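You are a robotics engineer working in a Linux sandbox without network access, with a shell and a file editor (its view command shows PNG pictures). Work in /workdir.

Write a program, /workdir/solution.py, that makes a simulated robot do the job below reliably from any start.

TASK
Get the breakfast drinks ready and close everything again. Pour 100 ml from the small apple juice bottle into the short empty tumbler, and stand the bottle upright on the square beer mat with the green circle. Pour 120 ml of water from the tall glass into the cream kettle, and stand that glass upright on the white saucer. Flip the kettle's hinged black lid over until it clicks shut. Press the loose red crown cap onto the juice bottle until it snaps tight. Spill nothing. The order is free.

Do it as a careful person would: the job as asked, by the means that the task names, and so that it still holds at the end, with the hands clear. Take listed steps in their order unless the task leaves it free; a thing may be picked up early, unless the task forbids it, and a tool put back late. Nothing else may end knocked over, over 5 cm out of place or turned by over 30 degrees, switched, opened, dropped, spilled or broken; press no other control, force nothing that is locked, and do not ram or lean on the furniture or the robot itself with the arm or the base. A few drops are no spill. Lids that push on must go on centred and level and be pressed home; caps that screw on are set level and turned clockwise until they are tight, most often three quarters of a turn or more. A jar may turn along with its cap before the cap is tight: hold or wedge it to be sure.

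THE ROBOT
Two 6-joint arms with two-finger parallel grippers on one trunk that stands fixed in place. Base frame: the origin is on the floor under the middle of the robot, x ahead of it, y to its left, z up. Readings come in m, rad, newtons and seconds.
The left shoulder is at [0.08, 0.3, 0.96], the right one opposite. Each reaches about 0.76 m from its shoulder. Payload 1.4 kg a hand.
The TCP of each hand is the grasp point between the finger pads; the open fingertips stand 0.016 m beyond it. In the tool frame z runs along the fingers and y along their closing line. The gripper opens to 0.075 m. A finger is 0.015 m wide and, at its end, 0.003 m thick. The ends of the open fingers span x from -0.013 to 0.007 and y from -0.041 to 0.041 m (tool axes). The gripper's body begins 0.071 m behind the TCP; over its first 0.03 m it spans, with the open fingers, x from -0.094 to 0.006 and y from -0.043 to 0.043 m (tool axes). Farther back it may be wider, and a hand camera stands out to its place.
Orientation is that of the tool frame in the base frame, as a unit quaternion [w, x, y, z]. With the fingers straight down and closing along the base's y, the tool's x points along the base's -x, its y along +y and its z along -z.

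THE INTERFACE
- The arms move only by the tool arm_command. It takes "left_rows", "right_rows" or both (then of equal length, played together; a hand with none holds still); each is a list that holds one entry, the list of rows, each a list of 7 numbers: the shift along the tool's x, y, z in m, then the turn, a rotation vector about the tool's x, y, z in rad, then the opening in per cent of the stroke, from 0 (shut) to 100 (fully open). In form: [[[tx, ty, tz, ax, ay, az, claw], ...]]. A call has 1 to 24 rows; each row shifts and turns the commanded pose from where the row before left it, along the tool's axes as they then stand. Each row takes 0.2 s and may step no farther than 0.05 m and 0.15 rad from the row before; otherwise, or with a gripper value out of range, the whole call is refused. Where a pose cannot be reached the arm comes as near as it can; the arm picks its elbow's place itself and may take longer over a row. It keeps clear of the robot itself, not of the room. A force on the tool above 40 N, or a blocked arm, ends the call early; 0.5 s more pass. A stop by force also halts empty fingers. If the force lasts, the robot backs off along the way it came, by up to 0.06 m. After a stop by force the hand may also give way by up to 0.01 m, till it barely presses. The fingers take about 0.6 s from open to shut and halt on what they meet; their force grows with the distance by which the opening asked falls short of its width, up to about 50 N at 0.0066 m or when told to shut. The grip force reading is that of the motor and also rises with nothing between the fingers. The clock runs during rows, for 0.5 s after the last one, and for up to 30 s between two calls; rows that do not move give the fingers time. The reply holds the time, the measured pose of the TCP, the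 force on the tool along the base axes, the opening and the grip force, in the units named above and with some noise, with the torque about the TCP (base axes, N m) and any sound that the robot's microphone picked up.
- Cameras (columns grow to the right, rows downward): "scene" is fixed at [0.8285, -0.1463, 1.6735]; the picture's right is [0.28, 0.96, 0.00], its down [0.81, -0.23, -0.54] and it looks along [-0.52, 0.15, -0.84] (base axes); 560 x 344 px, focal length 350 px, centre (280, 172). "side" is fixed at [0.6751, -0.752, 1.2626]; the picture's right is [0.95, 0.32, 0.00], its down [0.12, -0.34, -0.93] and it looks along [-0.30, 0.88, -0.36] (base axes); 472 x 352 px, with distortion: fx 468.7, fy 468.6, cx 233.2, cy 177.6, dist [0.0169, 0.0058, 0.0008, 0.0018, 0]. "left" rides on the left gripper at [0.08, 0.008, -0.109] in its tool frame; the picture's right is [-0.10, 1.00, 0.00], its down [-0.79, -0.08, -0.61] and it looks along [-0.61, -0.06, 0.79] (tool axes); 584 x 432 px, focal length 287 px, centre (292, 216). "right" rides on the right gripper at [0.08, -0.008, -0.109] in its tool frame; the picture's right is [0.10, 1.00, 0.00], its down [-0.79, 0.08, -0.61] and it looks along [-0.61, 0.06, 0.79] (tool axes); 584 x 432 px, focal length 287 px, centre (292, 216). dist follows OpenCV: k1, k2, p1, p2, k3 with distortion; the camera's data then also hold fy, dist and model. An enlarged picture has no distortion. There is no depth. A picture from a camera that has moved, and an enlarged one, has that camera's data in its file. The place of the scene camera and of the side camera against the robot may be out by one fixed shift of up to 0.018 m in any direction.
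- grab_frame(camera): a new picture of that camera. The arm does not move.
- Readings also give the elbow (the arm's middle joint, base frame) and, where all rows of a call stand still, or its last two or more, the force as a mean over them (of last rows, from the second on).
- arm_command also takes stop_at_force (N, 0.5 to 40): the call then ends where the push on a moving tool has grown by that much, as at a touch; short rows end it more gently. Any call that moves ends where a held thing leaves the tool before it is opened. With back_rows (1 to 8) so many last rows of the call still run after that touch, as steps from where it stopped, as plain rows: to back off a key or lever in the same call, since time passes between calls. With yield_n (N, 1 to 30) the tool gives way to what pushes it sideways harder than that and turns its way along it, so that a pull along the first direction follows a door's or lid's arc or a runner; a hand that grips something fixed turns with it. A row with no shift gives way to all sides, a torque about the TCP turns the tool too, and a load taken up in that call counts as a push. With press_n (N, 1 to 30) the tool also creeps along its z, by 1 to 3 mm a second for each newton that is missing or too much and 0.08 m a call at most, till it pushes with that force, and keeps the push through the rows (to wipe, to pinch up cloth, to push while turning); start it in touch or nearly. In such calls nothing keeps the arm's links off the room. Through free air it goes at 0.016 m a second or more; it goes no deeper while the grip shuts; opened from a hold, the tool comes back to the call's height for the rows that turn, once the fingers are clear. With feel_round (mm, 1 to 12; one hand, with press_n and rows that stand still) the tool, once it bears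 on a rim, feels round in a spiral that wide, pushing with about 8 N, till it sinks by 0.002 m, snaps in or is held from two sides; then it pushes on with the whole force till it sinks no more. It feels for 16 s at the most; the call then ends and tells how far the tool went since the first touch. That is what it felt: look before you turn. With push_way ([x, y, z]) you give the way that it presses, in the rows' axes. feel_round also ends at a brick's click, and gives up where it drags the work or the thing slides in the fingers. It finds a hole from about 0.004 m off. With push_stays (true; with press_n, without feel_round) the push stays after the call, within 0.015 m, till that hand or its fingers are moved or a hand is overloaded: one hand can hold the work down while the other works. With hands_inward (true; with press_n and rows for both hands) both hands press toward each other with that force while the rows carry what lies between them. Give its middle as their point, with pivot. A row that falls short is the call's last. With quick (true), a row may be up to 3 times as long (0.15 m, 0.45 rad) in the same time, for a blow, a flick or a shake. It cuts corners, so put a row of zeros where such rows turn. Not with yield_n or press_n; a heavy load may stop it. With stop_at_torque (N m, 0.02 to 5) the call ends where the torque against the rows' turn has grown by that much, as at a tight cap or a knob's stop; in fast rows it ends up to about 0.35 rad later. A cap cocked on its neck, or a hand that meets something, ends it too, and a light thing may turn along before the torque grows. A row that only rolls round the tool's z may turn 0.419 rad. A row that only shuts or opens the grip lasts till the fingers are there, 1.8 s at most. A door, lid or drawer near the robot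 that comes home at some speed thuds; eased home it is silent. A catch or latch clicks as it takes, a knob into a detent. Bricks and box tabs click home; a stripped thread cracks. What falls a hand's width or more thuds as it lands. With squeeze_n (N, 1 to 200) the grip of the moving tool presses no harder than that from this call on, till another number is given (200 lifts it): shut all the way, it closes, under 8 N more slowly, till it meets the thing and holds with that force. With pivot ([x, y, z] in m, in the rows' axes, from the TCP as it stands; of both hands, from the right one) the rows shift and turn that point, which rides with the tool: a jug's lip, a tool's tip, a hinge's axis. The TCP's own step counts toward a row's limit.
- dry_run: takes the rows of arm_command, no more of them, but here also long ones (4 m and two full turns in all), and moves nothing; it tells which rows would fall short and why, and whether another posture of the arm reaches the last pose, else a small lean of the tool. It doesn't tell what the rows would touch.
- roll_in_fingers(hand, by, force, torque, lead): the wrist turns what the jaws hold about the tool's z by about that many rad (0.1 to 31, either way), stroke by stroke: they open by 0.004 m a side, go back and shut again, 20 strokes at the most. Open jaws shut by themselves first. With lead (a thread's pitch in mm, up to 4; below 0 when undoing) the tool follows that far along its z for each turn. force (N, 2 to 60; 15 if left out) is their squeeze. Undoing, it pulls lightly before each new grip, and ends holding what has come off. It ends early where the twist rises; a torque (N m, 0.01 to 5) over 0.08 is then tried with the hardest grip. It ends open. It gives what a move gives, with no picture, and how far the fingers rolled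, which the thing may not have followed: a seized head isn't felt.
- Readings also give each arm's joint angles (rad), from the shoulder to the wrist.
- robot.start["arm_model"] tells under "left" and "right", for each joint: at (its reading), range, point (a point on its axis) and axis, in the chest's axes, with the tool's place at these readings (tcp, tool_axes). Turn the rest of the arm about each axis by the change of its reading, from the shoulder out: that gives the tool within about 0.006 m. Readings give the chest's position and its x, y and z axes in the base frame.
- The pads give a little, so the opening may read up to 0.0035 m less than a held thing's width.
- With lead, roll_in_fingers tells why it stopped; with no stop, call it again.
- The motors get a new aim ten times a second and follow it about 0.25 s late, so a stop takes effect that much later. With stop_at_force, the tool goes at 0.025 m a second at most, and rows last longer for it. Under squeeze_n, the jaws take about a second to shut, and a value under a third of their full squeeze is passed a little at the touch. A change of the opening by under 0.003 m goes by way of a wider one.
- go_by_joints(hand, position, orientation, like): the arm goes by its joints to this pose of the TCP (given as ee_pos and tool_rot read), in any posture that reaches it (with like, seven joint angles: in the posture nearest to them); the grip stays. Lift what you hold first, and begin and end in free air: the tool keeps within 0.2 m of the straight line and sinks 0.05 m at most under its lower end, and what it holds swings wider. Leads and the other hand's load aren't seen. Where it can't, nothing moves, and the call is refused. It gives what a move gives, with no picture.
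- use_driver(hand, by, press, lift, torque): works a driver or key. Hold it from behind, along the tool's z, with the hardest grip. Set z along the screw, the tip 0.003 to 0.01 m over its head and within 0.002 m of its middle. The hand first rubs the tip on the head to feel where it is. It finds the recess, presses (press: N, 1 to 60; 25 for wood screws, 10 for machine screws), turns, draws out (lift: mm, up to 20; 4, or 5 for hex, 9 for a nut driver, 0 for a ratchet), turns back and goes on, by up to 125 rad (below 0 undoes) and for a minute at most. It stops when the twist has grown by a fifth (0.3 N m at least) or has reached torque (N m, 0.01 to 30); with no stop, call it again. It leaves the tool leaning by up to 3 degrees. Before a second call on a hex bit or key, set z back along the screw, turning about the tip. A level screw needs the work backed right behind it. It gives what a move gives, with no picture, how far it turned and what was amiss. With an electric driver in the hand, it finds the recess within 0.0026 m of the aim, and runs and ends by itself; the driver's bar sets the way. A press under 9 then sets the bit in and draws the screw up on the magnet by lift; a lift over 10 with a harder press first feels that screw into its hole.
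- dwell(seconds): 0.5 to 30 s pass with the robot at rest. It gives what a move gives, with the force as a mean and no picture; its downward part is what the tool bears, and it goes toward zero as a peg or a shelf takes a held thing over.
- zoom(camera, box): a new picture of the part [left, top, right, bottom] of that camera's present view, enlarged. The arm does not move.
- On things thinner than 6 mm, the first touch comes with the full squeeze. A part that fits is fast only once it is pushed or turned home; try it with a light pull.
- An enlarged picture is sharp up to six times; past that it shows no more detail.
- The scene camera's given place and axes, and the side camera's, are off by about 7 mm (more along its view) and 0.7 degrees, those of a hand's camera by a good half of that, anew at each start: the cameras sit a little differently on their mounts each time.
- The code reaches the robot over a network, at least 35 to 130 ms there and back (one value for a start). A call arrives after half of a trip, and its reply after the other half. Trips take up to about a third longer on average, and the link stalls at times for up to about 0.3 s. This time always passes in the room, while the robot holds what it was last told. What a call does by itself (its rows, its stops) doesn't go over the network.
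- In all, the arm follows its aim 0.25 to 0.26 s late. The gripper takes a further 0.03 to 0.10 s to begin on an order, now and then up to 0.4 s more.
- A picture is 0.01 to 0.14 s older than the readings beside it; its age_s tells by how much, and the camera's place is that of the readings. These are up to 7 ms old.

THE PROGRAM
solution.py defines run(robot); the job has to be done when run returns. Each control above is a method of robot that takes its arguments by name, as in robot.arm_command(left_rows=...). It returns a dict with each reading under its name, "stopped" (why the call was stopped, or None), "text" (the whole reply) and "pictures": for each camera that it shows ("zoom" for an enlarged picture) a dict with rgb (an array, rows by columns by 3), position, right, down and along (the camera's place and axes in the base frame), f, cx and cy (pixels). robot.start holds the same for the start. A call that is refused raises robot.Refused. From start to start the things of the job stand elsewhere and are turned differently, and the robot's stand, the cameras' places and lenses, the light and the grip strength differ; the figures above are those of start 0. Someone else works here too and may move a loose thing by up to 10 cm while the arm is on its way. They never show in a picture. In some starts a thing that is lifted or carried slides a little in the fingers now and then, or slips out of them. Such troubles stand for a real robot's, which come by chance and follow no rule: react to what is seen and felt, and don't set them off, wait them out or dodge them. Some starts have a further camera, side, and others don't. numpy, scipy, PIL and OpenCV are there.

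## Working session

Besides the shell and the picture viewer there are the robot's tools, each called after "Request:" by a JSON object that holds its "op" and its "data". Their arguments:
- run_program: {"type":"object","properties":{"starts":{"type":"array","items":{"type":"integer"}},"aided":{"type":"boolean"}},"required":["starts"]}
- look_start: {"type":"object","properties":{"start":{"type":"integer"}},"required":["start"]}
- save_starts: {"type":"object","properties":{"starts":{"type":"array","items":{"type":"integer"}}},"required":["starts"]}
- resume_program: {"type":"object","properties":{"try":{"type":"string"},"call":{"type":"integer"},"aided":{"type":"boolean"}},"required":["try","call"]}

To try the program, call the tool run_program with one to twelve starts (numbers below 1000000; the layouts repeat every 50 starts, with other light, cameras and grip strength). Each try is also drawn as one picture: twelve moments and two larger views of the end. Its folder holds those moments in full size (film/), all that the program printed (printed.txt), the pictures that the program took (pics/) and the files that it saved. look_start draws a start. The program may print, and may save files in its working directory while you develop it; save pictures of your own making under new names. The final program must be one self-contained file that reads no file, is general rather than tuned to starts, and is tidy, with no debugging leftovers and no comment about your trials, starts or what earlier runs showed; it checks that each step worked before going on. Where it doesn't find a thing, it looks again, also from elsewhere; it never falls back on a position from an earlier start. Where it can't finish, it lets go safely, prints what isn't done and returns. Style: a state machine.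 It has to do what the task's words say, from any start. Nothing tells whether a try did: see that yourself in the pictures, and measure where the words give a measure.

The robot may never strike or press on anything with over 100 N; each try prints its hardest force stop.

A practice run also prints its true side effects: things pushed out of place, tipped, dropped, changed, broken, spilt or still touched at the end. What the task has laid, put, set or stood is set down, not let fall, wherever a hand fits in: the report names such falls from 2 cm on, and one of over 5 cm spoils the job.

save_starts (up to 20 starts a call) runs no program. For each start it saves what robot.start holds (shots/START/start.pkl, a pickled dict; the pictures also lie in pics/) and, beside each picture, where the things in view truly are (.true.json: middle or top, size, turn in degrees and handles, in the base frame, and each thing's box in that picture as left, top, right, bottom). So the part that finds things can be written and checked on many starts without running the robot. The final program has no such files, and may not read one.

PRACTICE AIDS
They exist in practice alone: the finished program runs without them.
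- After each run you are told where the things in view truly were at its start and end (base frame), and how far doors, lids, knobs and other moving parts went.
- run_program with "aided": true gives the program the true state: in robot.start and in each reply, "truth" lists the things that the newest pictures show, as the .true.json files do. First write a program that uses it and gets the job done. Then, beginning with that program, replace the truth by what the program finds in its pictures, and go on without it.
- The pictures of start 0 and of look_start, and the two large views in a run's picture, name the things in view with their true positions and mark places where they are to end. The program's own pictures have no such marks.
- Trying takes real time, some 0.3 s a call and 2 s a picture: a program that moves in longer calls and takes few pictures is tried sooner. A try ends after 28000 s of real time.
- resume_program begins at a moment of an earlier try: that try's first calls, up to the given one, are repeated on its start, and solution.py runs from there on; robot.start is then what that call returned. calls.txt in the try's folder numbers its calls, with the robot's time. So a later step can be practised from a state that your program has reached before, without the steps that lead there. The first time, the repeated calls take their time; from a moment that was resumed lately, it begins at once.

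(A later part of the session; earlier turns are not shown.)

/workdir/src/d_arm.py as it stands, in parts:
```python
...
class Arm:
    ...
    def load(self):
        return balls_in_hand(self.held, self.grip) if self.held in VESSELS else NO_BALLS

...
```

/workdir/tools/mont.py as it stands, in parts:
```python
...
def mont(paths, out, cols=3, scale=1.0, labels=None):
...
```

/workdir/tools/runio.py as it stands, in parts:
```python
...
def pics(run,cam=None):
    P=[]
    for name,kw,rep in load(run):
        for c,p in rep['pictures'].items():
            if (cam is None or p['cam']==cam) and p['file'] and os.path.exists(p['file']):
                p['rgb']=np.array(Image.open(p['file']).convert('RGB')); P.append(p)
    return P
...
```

```bash
cd /workdir && cat tools/lg; cat tools/lib.py; grep -nE "PULSE|POURED|grip |ready:|pour plan|TROUBLE|STATE (take_v|carry_to_st)|plan (bottle|glass)" runs/020_start5/out.txt | cut -c1-220
```

```text
#!/bin/bash
# lg RUN FROM TO [exclude-regex]
awk -v a=$2 -v b=$3 '{n=substr($1,2)+0; if(n>=a && n<=b) print}' /workdir/runs/$1/out.txt | grep -v "\['stops so far: [0-9]*'\]" | grep -v "${4:-XXXX}" | sed 's/   */ /g' | cut -c1-${W:-190}
import sys,os; sys.path.insert(0,'/workdir/tools')
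from runio import load,pics
from mont import mont
from truth import truth,start
import pickle,glob,time
for _f in os.environ.get('MODS','a_geometry b_things c_planning d_arm e_views f_finding g_table h_job').split():
    exec(compile(open('/workdir/src/%s.py'%_f).read(),_f,'exec'))
np.set_printoptions(precision=2,suppress=True,linewidth=220)
_d=open('/workdir/src/dev.py').read()
exec(_d[_d.index('NAMES='):_d.index('#END')])
def say(*a): pass
TRUE={};LAST={}
def rd(r,h):
    w,x,y,z=r[h+'_tool_rot']; return pose(r[h+'_ee_pos'],Rotation.from_quat([x,y,z,w]).as_matrix())
def dots(im,px,col=(0,255,255),k=1,r=1):
    for u in np.reshape(px,(-1,2)):
        if np.all(np.abs(u)<5000): cv2.circle(im,tuple(int(v) for v in ((u+0.5)*k-0.5)*16),int(r*16),col,-1,cv2.LINE_AA,4)
    return im
def survey_views(run):
    P=pics(run); V=[]; st=load(run)[0][2]
    for p in P:
        if p['i']==0: continue
        v=View(p['cam'],p); v.zoomed=p['zoom']; v.state=p['state']
        if v.name in SIDE:
            r=rd(p['state'],v.name); v.joints=Chain(v.name).joints(r); v.on_tool=np.linalg.inv(r)@v.given
        B=[]
        for h in SIDE:
            c,r=Chain(h).balls(Chain(h).joints(rd(p['state'],h)),hand_balls(p['state'][h+'_width'])); B.append(np.column_stack([c,r]))
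        v.robot_balls=np.vstack(B); V.append(v)
    return V,{h:Chain(h).joints(rd(st,h)) for h in SIDE}
def dumps(run,kind):
    f='/workdir/runs/%s/dump.pkl'%run
    if not os.path.exists(f): return
    from PIL import Image
    L=load(run); fh=open(f,'rb')
    while True:
        try: e=pickle.load(fh)
        except Exception: break
        if e['kind']!=kind: continue
        V=[]
        for d in e['views']:
            v=View.__new__(View); vars(v).update(d); P=L[v.index][2]['pictures']; p=P.get('zoom') or P[v.name]
            v.rgb=np.array(Image.open(p['file']).convert('RGB')); V.append(v)
        e['views']=V; e['run']=run; TRUE.clear(); TRUE.update(e['truth']); yield e
24:[41] STATE take_vessel glass t 53.8
27:[42]    plan glass right [22.6] [4.9, 0.0, 109.1] pitch 10
40:[61]       grip glass  swing 0 slide 0 q 0.66 seen 0.91 err [-0.6, -4.5, -0.5, 'tilt 0.2/1']
48:[64]    pour plan [21.0] way/turn [ 97. -90.] [155.3, -2.6, -1.2]
54:[72]    before ready: tool err [-0.5, -1.0, 4.2] tilt miss -0.36
55:[73]    ready: tool err [-0.2, -0.9, 1.2] tilt miss 0.13 true err [-3.2, -2.6, -2.2, 'tilt 54.1/55']
57:[74]    PULSE glass peak 76.57 error 0.00 expect 90.0 from 193.9
59:[78]       grip glass  swing 0 slide 0 q 0.73 seen 0.48 err [-4.6, -4.1, -3.3, 'tilt 0.7/1']
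61:[80] STATE carry_to_stand glass t 130.9
70:[86]       grip glass  swing 0 slide 0 q 0.67 seen 0.95 err [0.5, -4.6, -3.3, 'tilt 0.2/0']
72:[88]    POURED glass 98.3 (expected 90.0) error now 0.76
80:[91]    pour plan [21.0] way/turn [ 97. -90.] [155.3, -2.6, -1.2]
86:[98]    before ready: tool err [-0.6, -0.3, 4.9] tilt miss 0.12
87:[99]    ready: tool err [-0.1, -0.0, 1.5] tilt miss -0.07 true err [-6.1, -1.7, -1.0, 'tilt 53.9/54']
89:[100]    PULSE glass peak 78.41 error 0.76 expect 21.7 from 95.6
91:[104]       grip glass  swing 0 slide 0 q 0.74 seen 0.49 err [-5.9, -4.7, -2.1, 'tilt 0.2/2']
93:[106] STATE carry_to_stand glass t 162.3
102:[112]       grip glass  swing -2 slide 0 q 0.64 seen 0.96 err [0.2, -5.1, 5.3, 'tilt 2.0/3']
104:[114]    POURED glass 113.1 (expected 120.0) error now 0.41
112:[117]    pour plan [21.0] way/turn [ 97. -90.] [155.3, -2.6, -1.2]
118:[124]    before ready: tool err [-0.3, 0.4, 5.4] tilt miss -0.51
119:[125]    ready: tool err [-0.2, -1.0, -0.9] tilt miss -0.07 true err [-0.1, 5.3, 4.6, 'tilt 53.9/54']
121:[126]    PULSE glass peak 78.10 error 0.41 expect 6.7 from 80.8
123:[130]       grip glass  swing -6 slide 0 q 0.67 seen 0.47 err [2.2, -2.0, 7.1, 'tilt 4.4/5']
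125:[132] STATE carry_to_stand glass t 193.8
134:[138]       grip glass  swing -8 slide 0 q 0.57 seen 0.94 err [3.0, 5.8, 8.5, 'tilt 6.0/6']
136:[140]    POURED glass 117.1 (expected 119.8) error now 0.22
179:[171] STATE take_vessel bottle t 235.2
182:[172]    plan bottle left [25.4] [4.7, 0.0, 80.2] pitch 21
195:[190]       grip bottle  swing 0 slide 0 q 0.61 seen 0.94 err [-0.7, -0.6, -0.8, 'tilt 0.2/0']
203:[193]    pour plan [30.7] way/turn [ 89. -90.] [65.4, 3.7, -0.8]
209:[200]    before ready: tool err [0.7, 0.1, 4.0] tilt miss 0.35
210:[201]    ready: tool err [0.4, -0.5, 3.6] tilt miss 0.19 true err [0.4, -0.8, 0.1, 'tilt 69.2/69']
212:[202]    PULSE bottle peak 86.96 error 0.00 expect 72.0 from 217.0
214:[206]       grip bottle  swing 0 slide 0 q 0.49 seen 0.95 err [-0.8, -0.3, -0.5, 'tilt 0.4/1']
216:[208]    POURED bottle 55.2 (expected 72.0) error now -1.21
224:[211]    pour plan [30.7] way/turn [ 89. -90.] [65.4, 3.7, -0.8]
230:[218]    before ready: tool err [0.8, -0.7, 4.8] tilt miss 0.30
231:[219]    ready: tool err [0.4, -0.4, 2.2] tilt miss 0.22 true err [0.3, -0.7, 0.6, 'tilt 69.2/69']
233:[220]    PULSE bottle peak 89.75 error -1.21 expect 44.8 from 161.8
235:[224]       grip bottle  swing 0 slide 0 q 0.45 seen 0.93 err [4.0, -3.9, -0.4, 'tilt 0.8/1']
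237:[226]    POURED bottle 103.7 (expected 100.0) error now -1.09
238:[226] STATE carry_to_stand bottle t 299.0
247:[232]       grip bottle  swing 0 slide 0 q 0.49 seen 0.89 err [9.4, 1.3, -0.5, 'tilt 0.3/0']
283:[262]       cap in hand  [3.8, -0.8, 0.0] q 0.76 grip [-6.2, -0.8, 19.4] err [1.2, -1.9, -1.0, 'tilt 0.0/1']
287:[268]       cap in hand  [0.0, 0.0, 0.2] q 0.85 grip [-6.3, -0.8, 19.3] err [3.2, 0.9, 0.1, 'tilt 0.2/1']
```

```bash
cd /workdir && grep -nE "PULSE|POURED|grip |ready:|pour plan|TROUBLE|STATE (take_v|carry_to_st)|plan (bottle|glass)" runs/020_start29/out.txt | cut -c1-220; ls runs/020_start29; cat runs/020_start29/printed.txt
```

```text
24:[41] STATE take_vessel bottle t 53.2
27:[42]    plan bottle right [19.6] [4.8, 0.0, 82.7] pitch 15
40:[61]       grip bottle  swing 0 slide 0 q 0.57 seen 0.84 err [-0.1, -2.6, -0.3, 'tilt 0.2/0']
48:[64]    pour plan [25.8] way/turn [119. -90.] [80.1, 0.8, 7.3]
54:[71]    before ready: tool err [-0.4, -1.1, 1.1] tilt miss 0.12
55:[72]    ready: tool err [0.3, -0.1, 3.0] tilt miss -0.14 true err [-0.5, -2.3, -0.8, 'tilt 68.9/69']
57:[73]    PULSE bottle peak 86.96 error 0.00 expect 72.0 from 217.0
59:[77]       grip bottle  swing 0 slide 0 q 0.51 seen 0.87 err [2.5, -4.3, -0.9, 'tilt 0.3/0']
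61:[79] STATE carry_to_stand bottle t 122.8
70:[85]       grip bottle  swing 0 slide 0 q 0.54 seen 0.85 err [0.6, -0.3, -0.5, 'tilt 0.5/1']
72:[87]    POURED bottle 67.8 (expected 72.0) error now -0.29
80:[90]    pour plan [25.8] way/turn [119. -90.] [80.1, 0.8, 7.3]
86:[97]    before ready: tool err [0.1, -0.8, 1.5] tilt miss -0.07
87:[98]    ready: tool err [-0.6, -0.2, 1.5] tilt miss -0.08 true err [-0.3, -2.4, -0.2, 'tilt 68.9/69']
89:[99]    PULSE bottle peak 88.53 error -0.29 expect 32.2 from 149.2
91:[103]       grip bottle  swing 0 slide 0 q 0.53 seen 0.87 err [2.6, -3.8, -1.2, 'tilt 0.1/0']
93:[105] STATE carry_to_stand bottle t 151.8
102:[111]       grip bottle  swing 0 slide 0 q 0.57 seen 0.85 err [-0.1, 0.0, -0.2, 'tilt 0.7/1']
104:[113]    POURED bottle 100.9 (expected 100.0) error now -0.26
144:[151]       cap in hand  [0.6, 1.4, 0.0] q 0.65 grip [-1.0, 1.4, 14.8] err [4.2, -0.2, 0.0, 'tilt 0.0/1']
148:[156]       cap in hand  [0.0, 0.0, -0.2] q 0.77 grip [-0.9, 1.4, 15.0] err [3.2, 2.0, -0.9, 'tilt 0.4/0']
164:[172]       cap in hand  [0.2, -0.4, 0.0] q 0.79 grip [-1.1, 1.0, 15.1] err [2.9, 1.5, -1.0, 'tilt 0.1/1']
193:[193] STATE take_vessel glass t 247.5
196:[194]    plan glass right [19.7] [4.5, 0.0, 92.9] pitch 25
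209:[211]       grip glass  swing 0 slide 0 q 0.69 seen 0.90 err [-0.9, -0.8, 1.2, 'tilt 0.5/0']
217:[214]    pour plan [18.6] way/turn [ 88. -89.] [157.1, -4.5, -3.3]
223:[221]    before ready: tool err [-0.6, 0.0, 2.0] tilt miss -0.38
224:[222]    ready: tool err [-0.1, -0.3, 1.4] tilt miss 0.01 true err [-1.0, 2.7, -1.3, 'tilt 54.0/54']
226:[223]    PULSE glass peak 76.64 error 0.00 expect 90.0 from 193.3
228:[227]       grip glass  swing -2 slide 0 q 0.59 seen 0.88 err [-0.1, -0.5, -0.8, 'tilt 2.6/3']
230:[229]    POURED glass 93.1 (expected 89.8) error now 0.30
238:[232]    pour plan [18.6] way/turn [ 88. -89.] [157.1, -4.5, -3.3]
244:[239]    before ready: tool err [0.7, 0.1, 3.7] tilt miss -0.42
245:[240]    ready: tool err [-0.2, -0.3, -3.9] tilt miss 0.42 true err [-0.2, 2.7, -0.4, 'tilt 54.4/55']
247:[241]    PULSE glass peak 79.06 error 0.30 expect 26.9 from 100.2
249:[245]       grip glass  swing -2 slide 0 q 0.60 seen 0.86 err [-0.5, -0.7, -0.6, 'tilt 0.4/0']
251:[247]    POURED glass 123.4 (expected 120.0) error now 0.46
252:[247] STATE carry_to_stand glass t 311.0
261:[253]       grip glass  swing -2 slide 0 q 0.56 seen 0.71 err [-0.5, -1.2, 2.0, 'tilt 0.7/1']
calls.txt
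dump.pkl
film
film.png
log.pkl
out.txt
pics
printed.txt
solution.py
All done.
Poured 101 ml of 100 ml into the tumbler.
Poured 123 ml of 120 ml into the kettle.
```

```bash
cd /workdir && ls runs/020_start29/film runs/020_start29/pics | head -100; python3 -c "
from PIL import Image
print(Image.open('runs/020_start29/film.png').size)"; cat tools/mont.py tools/runio.py
```

```text
runs/020_start29/film:
00_0s.png
01_15s.png
02_46s.png
03_78s.png
04_96s.png
05_124s.png
06_150s.png
07_190s.png
08_224s.png
09_275s.png
10_341s.png
11_394s.png

runs/020_start29/pics:
000_left.json
000_left.png
000_right.json
000_right.png
000_scene.json
000_scene.png
000_side.json
000_side.png
006_scene.json
006_scene.png
008_left.json
008_left.png
011_left.json
011_left.png
013_left.json
013_left.png
016_left.json
016_left.png
018_left.json
018_left.png
024_right.json
024_right.png
026_right.json
026_right.png
028_right.json
028_right.png
031_right.json
031_right.png
033_right.json
033_right.png
036_zoom.json
036_zoom.png
038_zoom.json
038_zoom.png
039_zoom.json
039_zoom.png
040_zoom.json
040_zoom.png
041_zoom.json
041_zoom.png
042_zoom.json
042_zoom.png
043_zoom.json
043_zoom.png
044_zoom.json
044_zoom.png
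045_zoom.json
045_zoom.png
046_zoom.json
046_zoom.png
048_zoom.json
048_zoom.png
049_zoom.json
049_zoom.png
050_zoom.json
050_zoom.png
051_zoom.json
051_zoom.png
055_zoom.json
055_zoom.png
056_zoom.json
056_zoom.png
060_zoom.json
060_zoom.png
061_zoom.json
061_zoom.png
066_right.json
066_right.png
072_right.json
072_right.png
073_zoom.json
073_zoom.png
074_zoom.json
074_zoom.png
075_zoom.json
075_zoom.png
076_zoom.json
076_zoom.png
079_zoom.json
079_zoom.png
082_zoom.json
082_zoom.png
087_right.json
087_right.png
091_right.json
(1280, 1000)
import sys
from PIL import Image, ImageDraw
def mont(paths, out, cols=3, scale=1.0, labels=None):
    ims=[Image.open(p).convert('RGB') if isinstance(p,str) else Image.fromarray(p) for p in paths]
    ims=[i.resize((int(i.width*scale),int(i.height*scale)),Image.LANCZOS) for i in ims]
    w=max(i.width for i in ims);h=max(i.height for i in ims)
    rows=(len(ims)+cols-1)//cols
    M=Image.new('RGB',(w*cols,h*rows))
    for k,i in enumerate(ims):
        M.paste(i,((k%cols)*w,(k//cols)*h))
        t=labels[k] if labels else (paths[k][-30:] if isinstance(paths[k],str) else str(k))
        d=ImageDraw.Draw(M); d.rectangle([(k%cols)*w,(k//cols)*h,(k%cols)*w+6*len(str(t))+4,(k//cols)*h+12],fill=(0,0,0)); d.text(((k%cols)*w+2,(k//cols)*h),str(t),fill=(255,255,0))
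    M.save(out)
if __name__=='__main__':
    mont(sys.argv[4:],sys.argv[1],int(sys.argv[2]),float(sys.argv[3]))
import pickle,glob,json,os,re,sys
import numpy as np, cv2
from PIL import Image
sys.path.insert(0,'/workdir/src')
def load(run):
    """list of (index,name,kw,reply) with rgb attached to pictures"""
    d=run if os.path.isdir(run) else '/workdir/runs/'+run
    L=[];fh=open(d+'/log.pkl','rb')
    while True:
        try: e=pickle.load(fh)
        except Exception: break
        L+=e if isinstance(e,list) else [e]
    files=sorted(f for f in glob.glob(d+'/pics/*.png') if re.match(r'\d+_(left|right|scene|side|zoom)\.png',os.path.basename(f)))
    files.sort(key=lambda f:int(os.path.basename(f).split('_')[0]))
    out=[];state={}
    first=[f for f in files if os.path.basename(f).startswith('000_')]; rest=[f for f in files if f not in first]
    k=0
    for i,(name,kw,rep,dt) in enumerate(L):
        state.update({a:b for a,b in rep.items() if a not in('pictures','truth')})
        for c,p in rep['pictures'].items():
            if name=='start': f=d+'/pics/000_%s.png'%c
            else:
                f=rest[k] if k<len(rest) else None; k+=1
            p['file']=f; p['cam']=kw.get('camera',c); p['state']=dict(state); p['truth']=rep.get('truth'); p['i']=i; p['zoom']=(c=='zoom')
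        out.append((name,kw,rep))
    return out
def pics(run,cam=None):
    P=[]
    for name,kw,rep in load(run):
        for c,p in rep['pictures'].items():
            if (cam is None or p['cam']==cam) and p['file'] and os.path.exists(p['file']):
                p['rgb']=np.array(Image.open(p['file']).convert('RGB')); P.append(p)
    return P
def axes(p):
    M=np.array([p['right'],p['down'],p['along']]); U,_,V=np.linalg.svd(M); return U@V
def proj(p,X):
    c=(np.asarray(X)-p['position'])@axes(p).T
    return np.stack([p['cx']+p['f']*c[...,0]/c[...,2],p['cy']+p['f']*c[...,1]/c[...,2]],-1)
```

View /workdir/runs/020_start29/film.png

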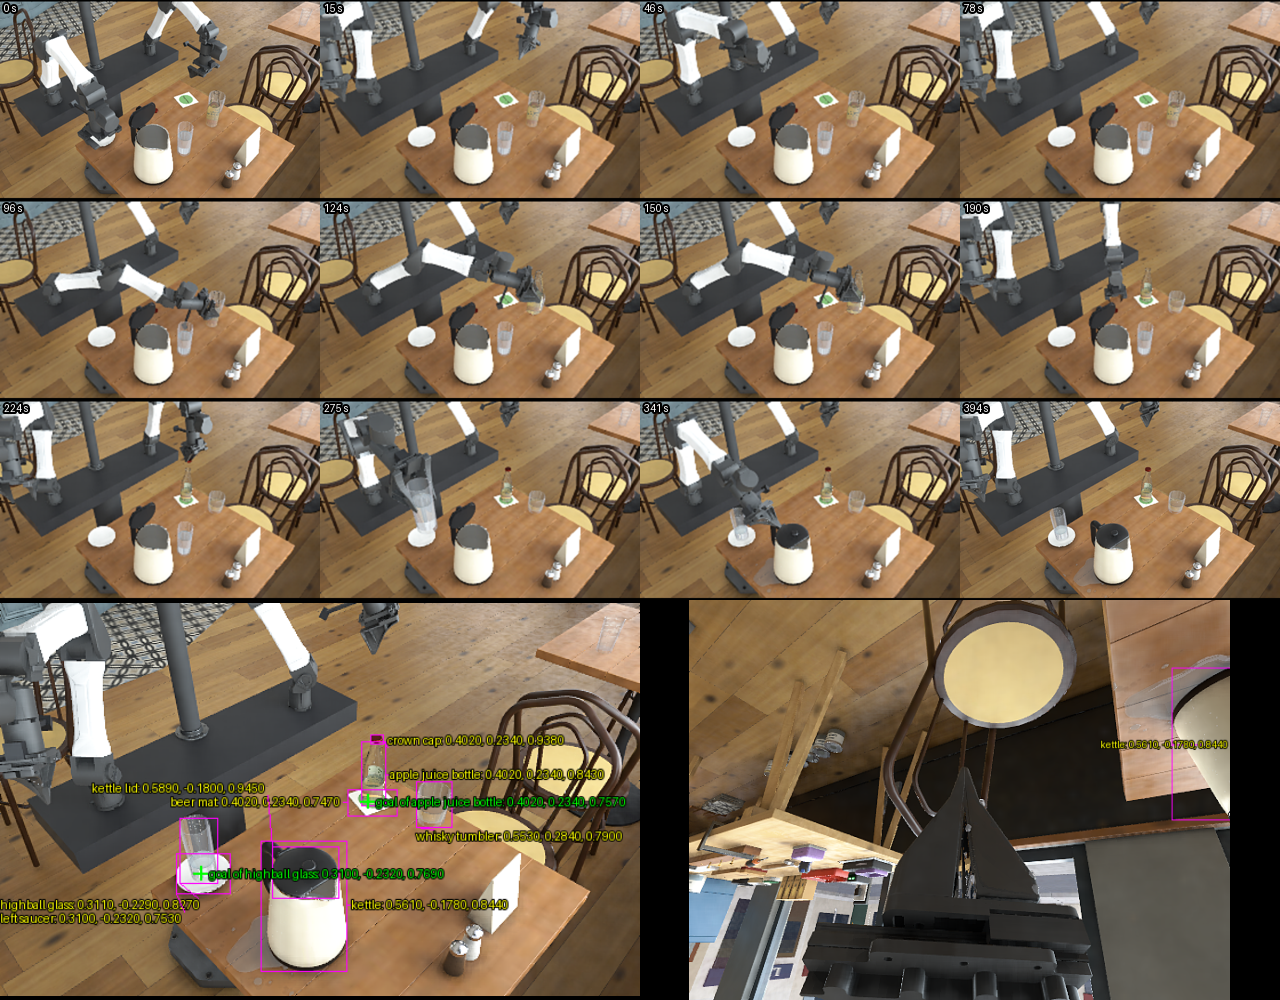

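```bash
cd /workdir && cat > /tmp/v1.py <<'E'
import sys; sys.path.insert(0,'/workdir/tools')
from lib import *
run,a,b=sys.argv[1],int(sys.argv[2]),int(sys.argv[3])
P=[p for p in pics(run) if a<=p['i']<=b]
print([(p['i'],p['cam']) for p in P])
mont([cv2.resize(p['rgb'],(300,int(300*p['rgb'].shape[0]/p['rgb'].shape[1]))) for p in P],'/workdir/view/m.png',5,1.0,['%d %s'%(p['i'],p['cam']) for p in P])
E
OMP_NUM_THREADS=1 python3 /tmp/v1.py 020_start29 212 262
```

```text
[(212, 'scene'), (213, 'scene'), (214, 'scene'), (216, 'scene'), (218, 'scene'), (223, 'right'), (226, 'right'), (227, 'scene'), (229, 'scene'), (230, 'scene'), (231, 'scene'), (232, 'scene'), (234, 'scene'), (236, 'scene'), (241, 'right'), (244, 'right'), (245, 'scene'), (247, 'scene'), (248, 'scene'), (249, 'scene'), (250, 'scene'), (252, 'right'), (253, 'scene'), (254, 'scene')]
```

View /workdir/view/m.png

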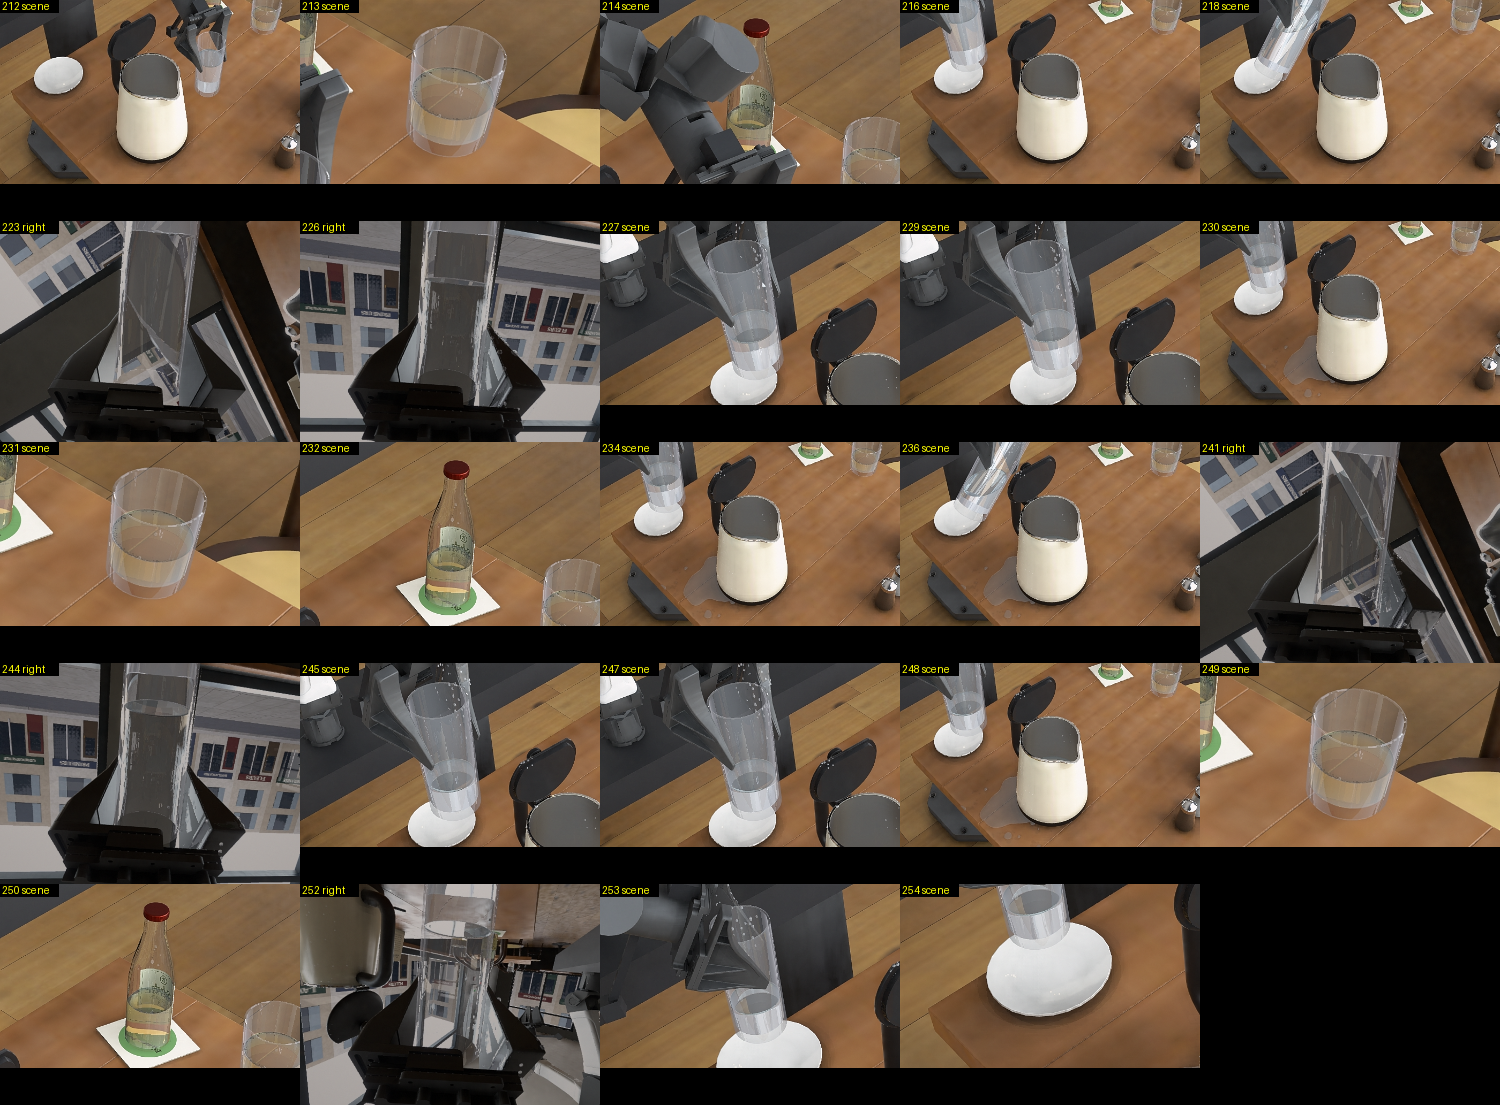

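```bash
cd /workdir && cat > /tmp/v2.py <<'E'
import sys; sys.path.insert(0,'/workdir/tools')
from lib import *
import re
for d in sorted(glob.glob('/workdir/runs/'+sys.argv[1])):
    run=os.path.basename(d); L=load(run); plan=None
    for line in open(d+'/out.txt'):
        if 'pour plan' in line: plan=line.split('way/turn')[1].strip()
        if ' plan glass' in line: pl=line.split('plan glass')[1].strip()
        if 'PULSE glass' in line:
            i=int(line[1:line.index(']')])
            t0=L[i][2].get('time'); j=i+1
            name,kw,rep=L[j]
            tb=[L[k][2]['time'] for k in range(i-2,i+1) if 'time' in L[k][2]]
            print(run,i,'dur %.2f'%(rep['time']-tb[-1]),rep['stopped'],line.split('PULSE glass')[1].strip()[:45],plan,pl)
E
OMP_NUM_THREADS=1 python3 /tmp/v2.py '020_*'; OMP_NUM_THREADS=1 python3 /tmp/v2.py '019_*'
```

```text
020_start1 264 dur 5.10 None peak 76.57 error 0.00 expect 90.0 from 193.9 [ 52. -86.] [50.3, 1.1, 2.4] left [32.2] [4.9, 0.0, 109.1] pitch 10
020_start1 282 dur 5.70 stopped in row 22 (left hand): the arm was blocked; the commanded pose is now the measured one peak 78.81 error 0.44 expect 25.1 from 99.1 [ 52. -86.] [50.3, 1.1, 2.4] left [32.2] [4.9, 0.0, 109.1] pitch 10
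020_start1 301 dur 6.00 stopped in row 22 (left hand): the arm was blocked; the commanded pose is now the measured one peak 78.81 error -0.07 expect 10.2 from 84.2 [ 52. -86.] [50.3, 1.1, 2.4] left [32.2] [4.9, 0.0, 109.1] pitch 10
020_start17 74 dur 5.00 None peak 76.51 error 0.00 expect 90.0 from 194.5 [ 28. -89.] [53.1, 5.7, -5.6] left [32.1] [4.9, 0.0, 109.1] pitch 10
020_start17 94 dur 5.10 None peak 79.58 error -0.24 expect 32.6 from 107.2 [ 28. -89.] [53.1, 5.7, -5.6] left [32.1] [4.9, 0.0, 109.1] pitch 10
020_start20 84 dur 5.20 None peak 76.57 error 0.00 expect 90.0 from 193.9 [-121.   82.] [47.2, -0.6, -8.8] left [27.7] [4.9, 0.0, 109.1] pitch 10
020_start20 109 dur 5.10 None peak 78.20 error 0.92 expect 19.9 from 93.9 [-121.   82.] [47.2, -0.6, -8.8] left [27.7] [4.9, 0.0, 109.1] pitch 10
020_start22 74 dur 5.10 None peak 76.57 error 0.00 expect 90.0 from 193.9 [ 40. -88.] [51.3, 0.9, -1.5] left [32.5] [4.9, 0.0, 109.1] pitch 10
020_start22 92 dur 5.30 None peak 79.27 error 0.07 expect 29.2 from 103.1 [ 40. -88.] [51.3, 0.9, -1.5] left [32.5] [4.9, 0.0, 109.1] pitch 10
020_start26 201 dur 5.30 None peak 76.64 error 0.00 expect 90.0 from 193.3 [ 79. -91.] [157.8, 5.4, -0.9] right [19.2] [4.5, 0.0, 92.9] pitch 25
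020_start26 219 dur 5.30 None peak 79.79 error -0.30 expect 33.2 from 106.6 [ 79. -91.] [157.8, 5.4, -0.9] right [19.2] [4.5, 0.0, 92.9] pitch 25
020_start29 223 dur 5.10 None peak 76.64 error 0.00 expect 90.0 from 193.3 [ 88. -89.] [157.1, -4.5, -3.3] right [19.7] [4.5, 0.0, 92.9] pitch 25
020_start29 241 dur 5.10 None peak 79.06 error 0.30 expect 26.9 from 100.2 [ 88. -89.] [157.1, -4.5, -3.3] right [19.7] [4.5, 0.0, 92.9] pitch 25
020_start3 239 dur 5.00 None peak 76.71 error 0.00 expect 90.0 from 192.7 [-70.  91.] [167.3, -4.0, -1.0] right [21.6] [4.9, 0.0, 109.1] pitch 10
020_start3 268 dur 5.00 None peak 78.20 error 1.02 expect 18.8 from 91.6 [-70.  91.] [167.3, -4.0, -1.0] right [21.6] [4.9, 0.0, 109.1] pitch 10
020_start3 297 dur 5.10 None peak 79.41 error -0.03 expect 24.6 from 97.4 [-70.  91.] [167.3, -4.0, -1.0] right [21.6] [4.9, 0.0, 109.1] pitch 10
020_start34 201 dur 5.20 None peak 76.64 error 0.00 expect 90.0 from 193.3 [ 96. -90.] [160.7, 4.1, 1.4] right [19.1] [4.7, 0.0, 78.3] pitch 20
020_start34 220 dur 5.20 None peak 79.85 error -0.35 expect 33.8 from 107.2 [ 96. -90.] [160.7, 4.1, 1.4] right [19.1] [4.7, 0.0, 78.3] pitch 20
020_start5 74 dur 5.30 None peak 76.57 error 0.00 expect 90.0 from 193.9 [ 97. -90.] [155.3, -2.6, -1.2] right [22.6] [4.9, 0.0, 109.1] pitch 10
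020_start5 100 dur 5.30 None peak 78.41 error 0.76 expect 21.7 from 95.6 [ 97. -90.] [155.3, -2.6, -1.2] right [22.6] [4.9, 0.0, 109.1] pitch 10
020_start5 126 dur 5.10 None peak 78.10 error 0.41 expect 6.7 from 80.8 [ 97. -90.] [155.3, -2.6, -1.2] right [22.6] [4.9, 0.0, 109.1] pitch 10
020_start9 83 dur 5.00 None peak 76.04 error 0.00 expect 90.0 from 198.7 [-81.  91.] [59.0, 1.0, -11.2] right [31.6] [4.9, 0.0, 109.1] pitch 10
020_start9 112 dur 5.00 None peak 77.20 error 1.25 expect 16.3 from 95.1 [-81.  91.] [59.0, 1.0, -11.2] right [31.6] [4.9, 0.0, 109.1] pitch 10
019_start0 68 dur 5.00 None peak 78.03 error 0.00 expect 102.0 from 193.3 [-82.  91.] [173.7, -28.5, 0.0] right [21.7] [4.9, 0.0, 109.1] pitch 10
019_start0 84 dur 5.00 None peak 78.01 error 0.76 expect 9.6 from 83.1 [-82.  91.] [173.7, -28.5, 0.0] right [21.7] [4.9, 0.0, 109.1] pitch 10
019_start0 107 dur 5.00 None peak 78.79 error 0.10 expect 6.9 from 77.9 [-82.  91.] [173.7, -28.5, 0.0] right [21.7] [4.9, 0.0, 109.1] pitch 10
019_start16 88 dur 5.00 None peak 78.30 error 0.00 expect 102.0 from 190.9 [-56.  90.] [178.7, -37.0, 0.0] right [20.9] [4.9, 0.0, 109.1] pitch 10
019_start16 114 dur 5.10 None peak 79.53 error -0.09 expect 18.9 from 89.9 [-56.  90.] [178.7, -37.0, 0.0] right [20.9] [4.9, 0.0, 109.1] pitch 10
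019_start20 73 dur 5.10 None peak 77.96 error 0.00 expect 102.0 from 193.9 [-44.  90.] [173.4, -28.5, 0.0] right [19.1] [4.9, 0.0, 109.1] pitch 10
019_start20 89 dur 5.20 None peak 79.16 error -0.08 expect 18.8 from 92.8 [-44.  90.] [173.4, -28.5, 0.0] right [19.1] [4.9, 0.0, 109.1] pitch 10
019_start23 69 dur 4.90 None peak 77.96 error 0.00 expect 102.0 from 193.9 [ 91. -90.] [173.3, 17.5, 0.0] right [19.9] [4.9, 0.0, 109.1] pitch 10
019_start23 85 dur 5.00 None peak 79.58 error -0.40 expect 22.3 from 96.2 [ 91. -90.] [173.3, 17.5, 0.0] right [19.9] [4.9, 0.0, 109.1] pitch 10
019_start3 144 dur 5.00 None peak 78.10 error 0.00 expect 102.0 from 192.7 [109. -90.] [175.5, -20.7, 0.0] right [21.3] [4.9, 0.0, 109.1] pitch 10
019_start5 72 dur 5.00 None peak 78.03 error 0.00 expect 102.0 from 193.3 [ 92. -90.] [166.7, -11.9, 0.0] right [22.0] [4.9, 0.0, 109.1] pitch 10
019_start5 95 dur 5.20 None peak 77.67 error 0.98 expect 7.4 from 80.8 [ 92. -90.] [166.7, -11.9, 0.0] right [22.0] [4.9, 0.0, 109.1] pitch 10
019_start5 111 dur 5.00 None peak 78.79 error -0.04 expect 6.9 from 79.1 [ 92. -90.] [166.7, -11.9, 0.0] right [22.0] [4.9, 0.0, 109.1] pitch 10
019_start6 147 dur 4.90 None peak 78.03 error 0.00 expect 102.0 from 193.3 [103. -89.] [150.8, 13.5, 0.0] right [22.0] [4.8, 0.0, 93.7] pitch 15
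019_start6 163 dur 5.00 None peak 79.16 error -0.03 expect 18.2 from 91.6 [103. -89.] [150.8, 13.5, 0.0] right [22.0] [4.8, 0.0, 93.7] pitch 15
019_start7 72 dur 5.00 None peak 77.90 error 0.00 expect 102.0 from 194.5 [ 97. -91.] [174.8, 19.4, 0.0] right [20.6] [4.9, 0.0, 109.1] pitch 10
019_start7 88 dur 5.00 None peak 78.95 error 0.03 expect 17.6 from 92.2 [ 97. -91.] [174.8, 19.4, 0.0] right [20.6] [4.9, 0.0, 109.1] pitch 10
019_start7 111 dur 5.00 None peak 79.55 error -1.01 expect 7.9 from 82.5 [ 97. -91.] [174.8, 19.4, 0.0] right [20.6] [4.9, 0.0, 109.1] pitch 10
```

```bash
cd /workdir && OMP_NUM_THREADS=1 python3 /tmp/v1.py 020_start5 62 142
```

```text
[(62, 'scene'), (63, 'scene'), (64, 'scene'), (67, 'scene'), (69, 'scene'), (74, 'right'), (77, 'right'), (78, 'scene'), (80, 'scene'), (81, 'scene'), (82, 'scene'), (83, 'scene'), (85, 'right'), (86, 'scene'), (88, 'scene'), (89, 'scene'), (90, 'scene'), (91, 'scene'), (93, 'scene'), (95, 'scene'), (100, 'right'), (103, 'right'), (104, 'scene'), (106, 'scene'), (107, 'scene'), (108, 'scene'), (109, 'scene'), (111, 'right'), (112, 'scene'), (114, 'scene'), (115, 'scene'), (116, 'scene'), (117, 'scene'), (119, 'scene'), (121, 'scene'), (126, 'right'), (129, 'right'), (130, 'scene'), (132, 'scene'), (133, 'scene'), (134, 'scene'), (135, 'scene'), (137, 'right'), (138, 'scene'), (140, 'scene'), (141, 'scene')]
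```

View /workdir/runs/020_start5/film.png

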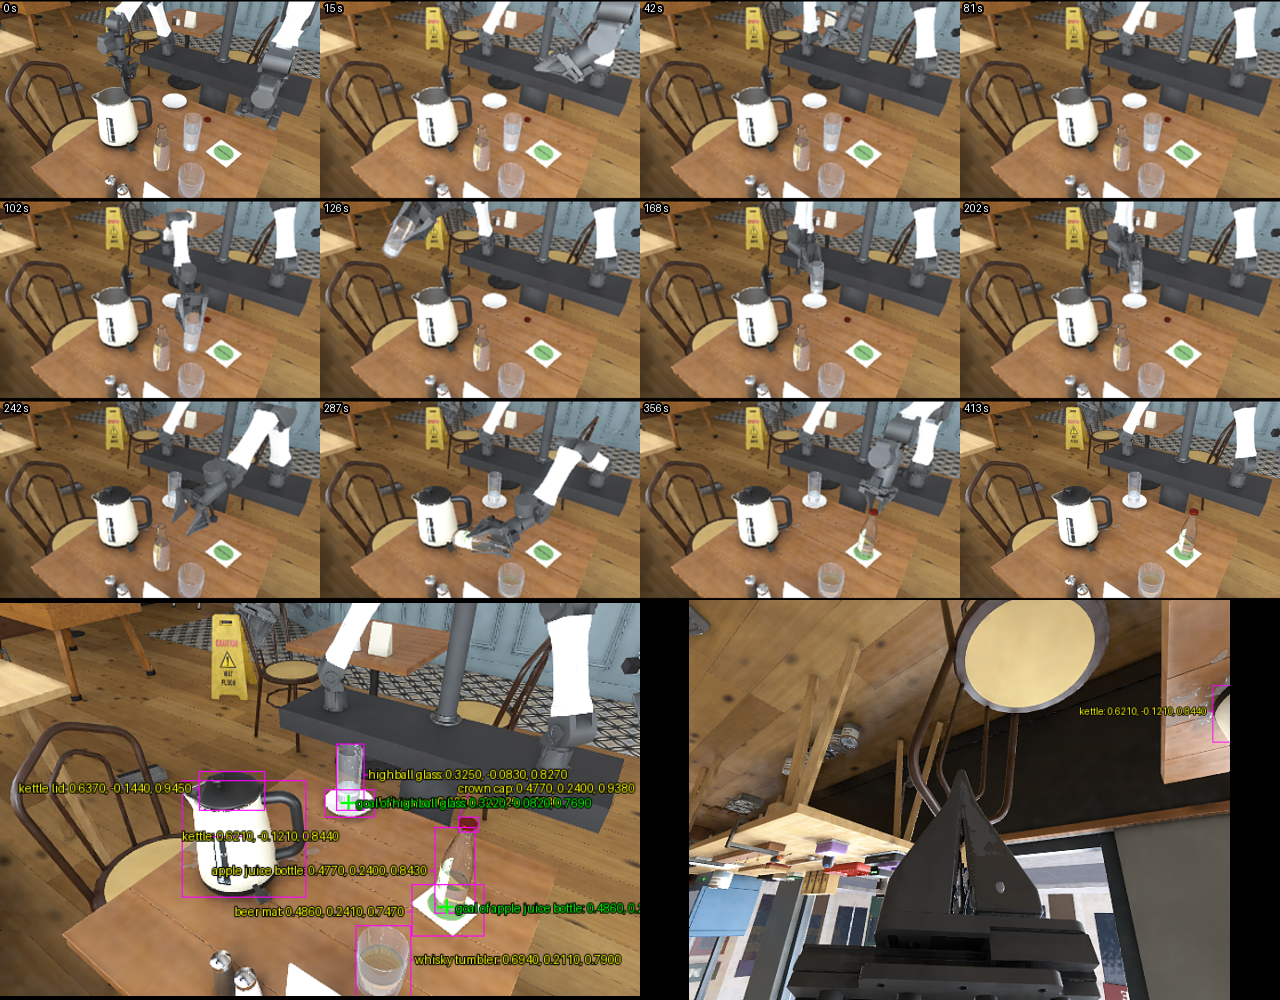

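```bash
cd /workdir && cat > /tmp/v3.py <<'E'
import sys; sys.path.insert(0,'/workdir/tools')
from lib import *
ims=[];lab=[]
for a in sys.argv[3:]:
    run,idx=a.split(':'); idx=[int(i) for i in idx.split(',')]
    for p in pics(run):
        if p['i'] in idx:
            W=int(sys.argv[2]); ims.append(cv2.resize(p['rgb'],(W,int(W*p['rgb'].shape[0]/p['rgb'].shape[1])),interpolation=cv2.INTER_CUBIC)); lab.append('%s %d %s'%(run,p['i'],p['cam']))
mont(ims,'/workdir/view/m.png',int(sys.argv[1]),1.0,lab)
E
OMP_NUM_THREADS=1 python3 /tmp/v3.py 3 560 020_start29:227,230,248 020_start26:205,208 020_start34:205,208 020_start5:78,81,107,133,141; grep -n "locate kettle" runs/020_start29/out.txt runs/020_start5/out.txt | cut -c1-200 | head -20
```

```text
runs/020_start29/out.txt:3:[28]       locate kettle  ['scene', 'left', 'left', 'left', 'left', 'left', 'right', 'right', 'right', 'right', 'right'] reach 0.34 moved [70.0, -242.0, 0.0] q 0.57 seen 5.1
runs/020_start29/out.txt:15:[38]       locate kettle  ['scene'] reach 0.035 moved [1.8, -0.6, 0.0] q 0.73 seen 1.00 err [-1.3, -2.0, 0.1]
runs/020_start29/out.txt:42:[62]       locate kettle  ['scene'] reach 0.035 moved [1.2, -0.6, 0.0] q 0.75 seen 1.00 err [-1.9, -2.0, 0.1]
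runs/020_start29/out.txt:62:[80]       locate kettle  ['scene'] reach 0.035 moved [2.6, -2.0, 0.0] q 0.76 seen 1.00 err [-0.5, -3.4, -0.8]
runs/020_start29/out.txt:74:[88]       locate kettle  ['scene'] reach 0.035 moved [1.4, -0.8, 0.0] q 0.75 seen 1.00 err [-1.7, -2.2, 0.1]
runs/020_start29/out.txt:94:[106]       locate kettle  ['scene'] reach 0.035 moved [2.6, -2.0, 0.0] q 0.75 seen 1.00 err [-0.5, -3.4, -0.8]
runs/020_start29/out.txt:111:[125]       locate kettle  ['scene'] reach 0.035 moved [1.8, -0.6, 0.0] q 0.73 seen 1.00 err [-1.3, -2.0, 0.1]
runs/020_start29/out.txt:129:[136]       locate kettle  ['scene'] reach 0.035 moved [1.8, -0.6, 0.0] q 0.73 seen 1.00 err [-1.3, -2.0, 0.1]
runs/020_start29/out.txt:184:[190]       locate kettle  ['scene'] reach 0.035 moved [1.8, -0.6, 0.0] q 0.73 seen 1.00 err [-1.3, -2.0, 0.1]
runs/020_start29/out.txt:194:[194]       locate kettle  ['scene'] reach 0.035 moved [1.8, -0.6, 0.0] q 0.73 seen 1.00 err [-1.3, -2.0, 0.1]
runs/020_start29/out.txt:211:[212]       locate kettle  ['scene'] reach 0.035 moved [1.8, -1.2, 0.0] q 0.73 seen 1.00 err [-1.3, -2.6, -0.3]
runs/020_start29/out.txt:219:[216]       locate kettle  ['scene'] reach 0.035 moved [0.0, 0.0, 0.0] q 0.74 seen 1.00 err [-3.1, -1.4, -0.8]
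runs/020_start29/out.txt:221:[218]       locate kettle  ['scene'] reach 0.035 moved [1.4, -0.8, 0.0] q 0.75 seen 1.00 err [-1.7, -2.2, 0.1]
runs/020_start29/out.txt:232:[230]       locate kettle  ['scene'] reach 0.035 moved [0.0, 0.0, 0.0] q 0.73 seen 1.00 err [-3.1, -1.4, -0.8]
runs/020_start29/out.txt:240:[234]       locate kettle  ['scene'] reach 0.035 moved [0.0, 0.0, 0.0] q 0.73 seen 1.00 err [-3.1, -1.4, -0.8]
runs/020_start29/out.txt:242:[236]       locate kettle  ['scene'] reach 0.035 moved [1.4, -0.8, 0.0] q 0.73 seen 1.00 err [-1.7, -2.2, 0.1]
runs/020_start29/out.txt:253:[248]       locate kettle  ['scene'] reach 0.035 moved [0.0, 0.0, 0.0] q 0.72 seen 1.00 err [-3.1, -1.4, -0.8]
runs/020_start29/out.txt:268:[265]       locate kettle  ['scene'] reach 0.035 moved [1.8, -1.2, 0.0] q 0.73 seen 1.00 err [-1.3, -2.6, 0.1]
runs/020_start29/out.txt:280:[269]       locate kettle  ['scene'] reach 0.035 moved [1.8, -1.2, 0.0] q 0.73 seen 1.00 err [-1.3, -2.6, 0.1]
runs/020_start29/out.txt:289:[275]       locate kettle  ['scene', 'right'] reach 0.035 moved [2.0, 2.6, 0.0] q 0.58 seen 1.60 err [-1.1, 1.2, -0.0]
```

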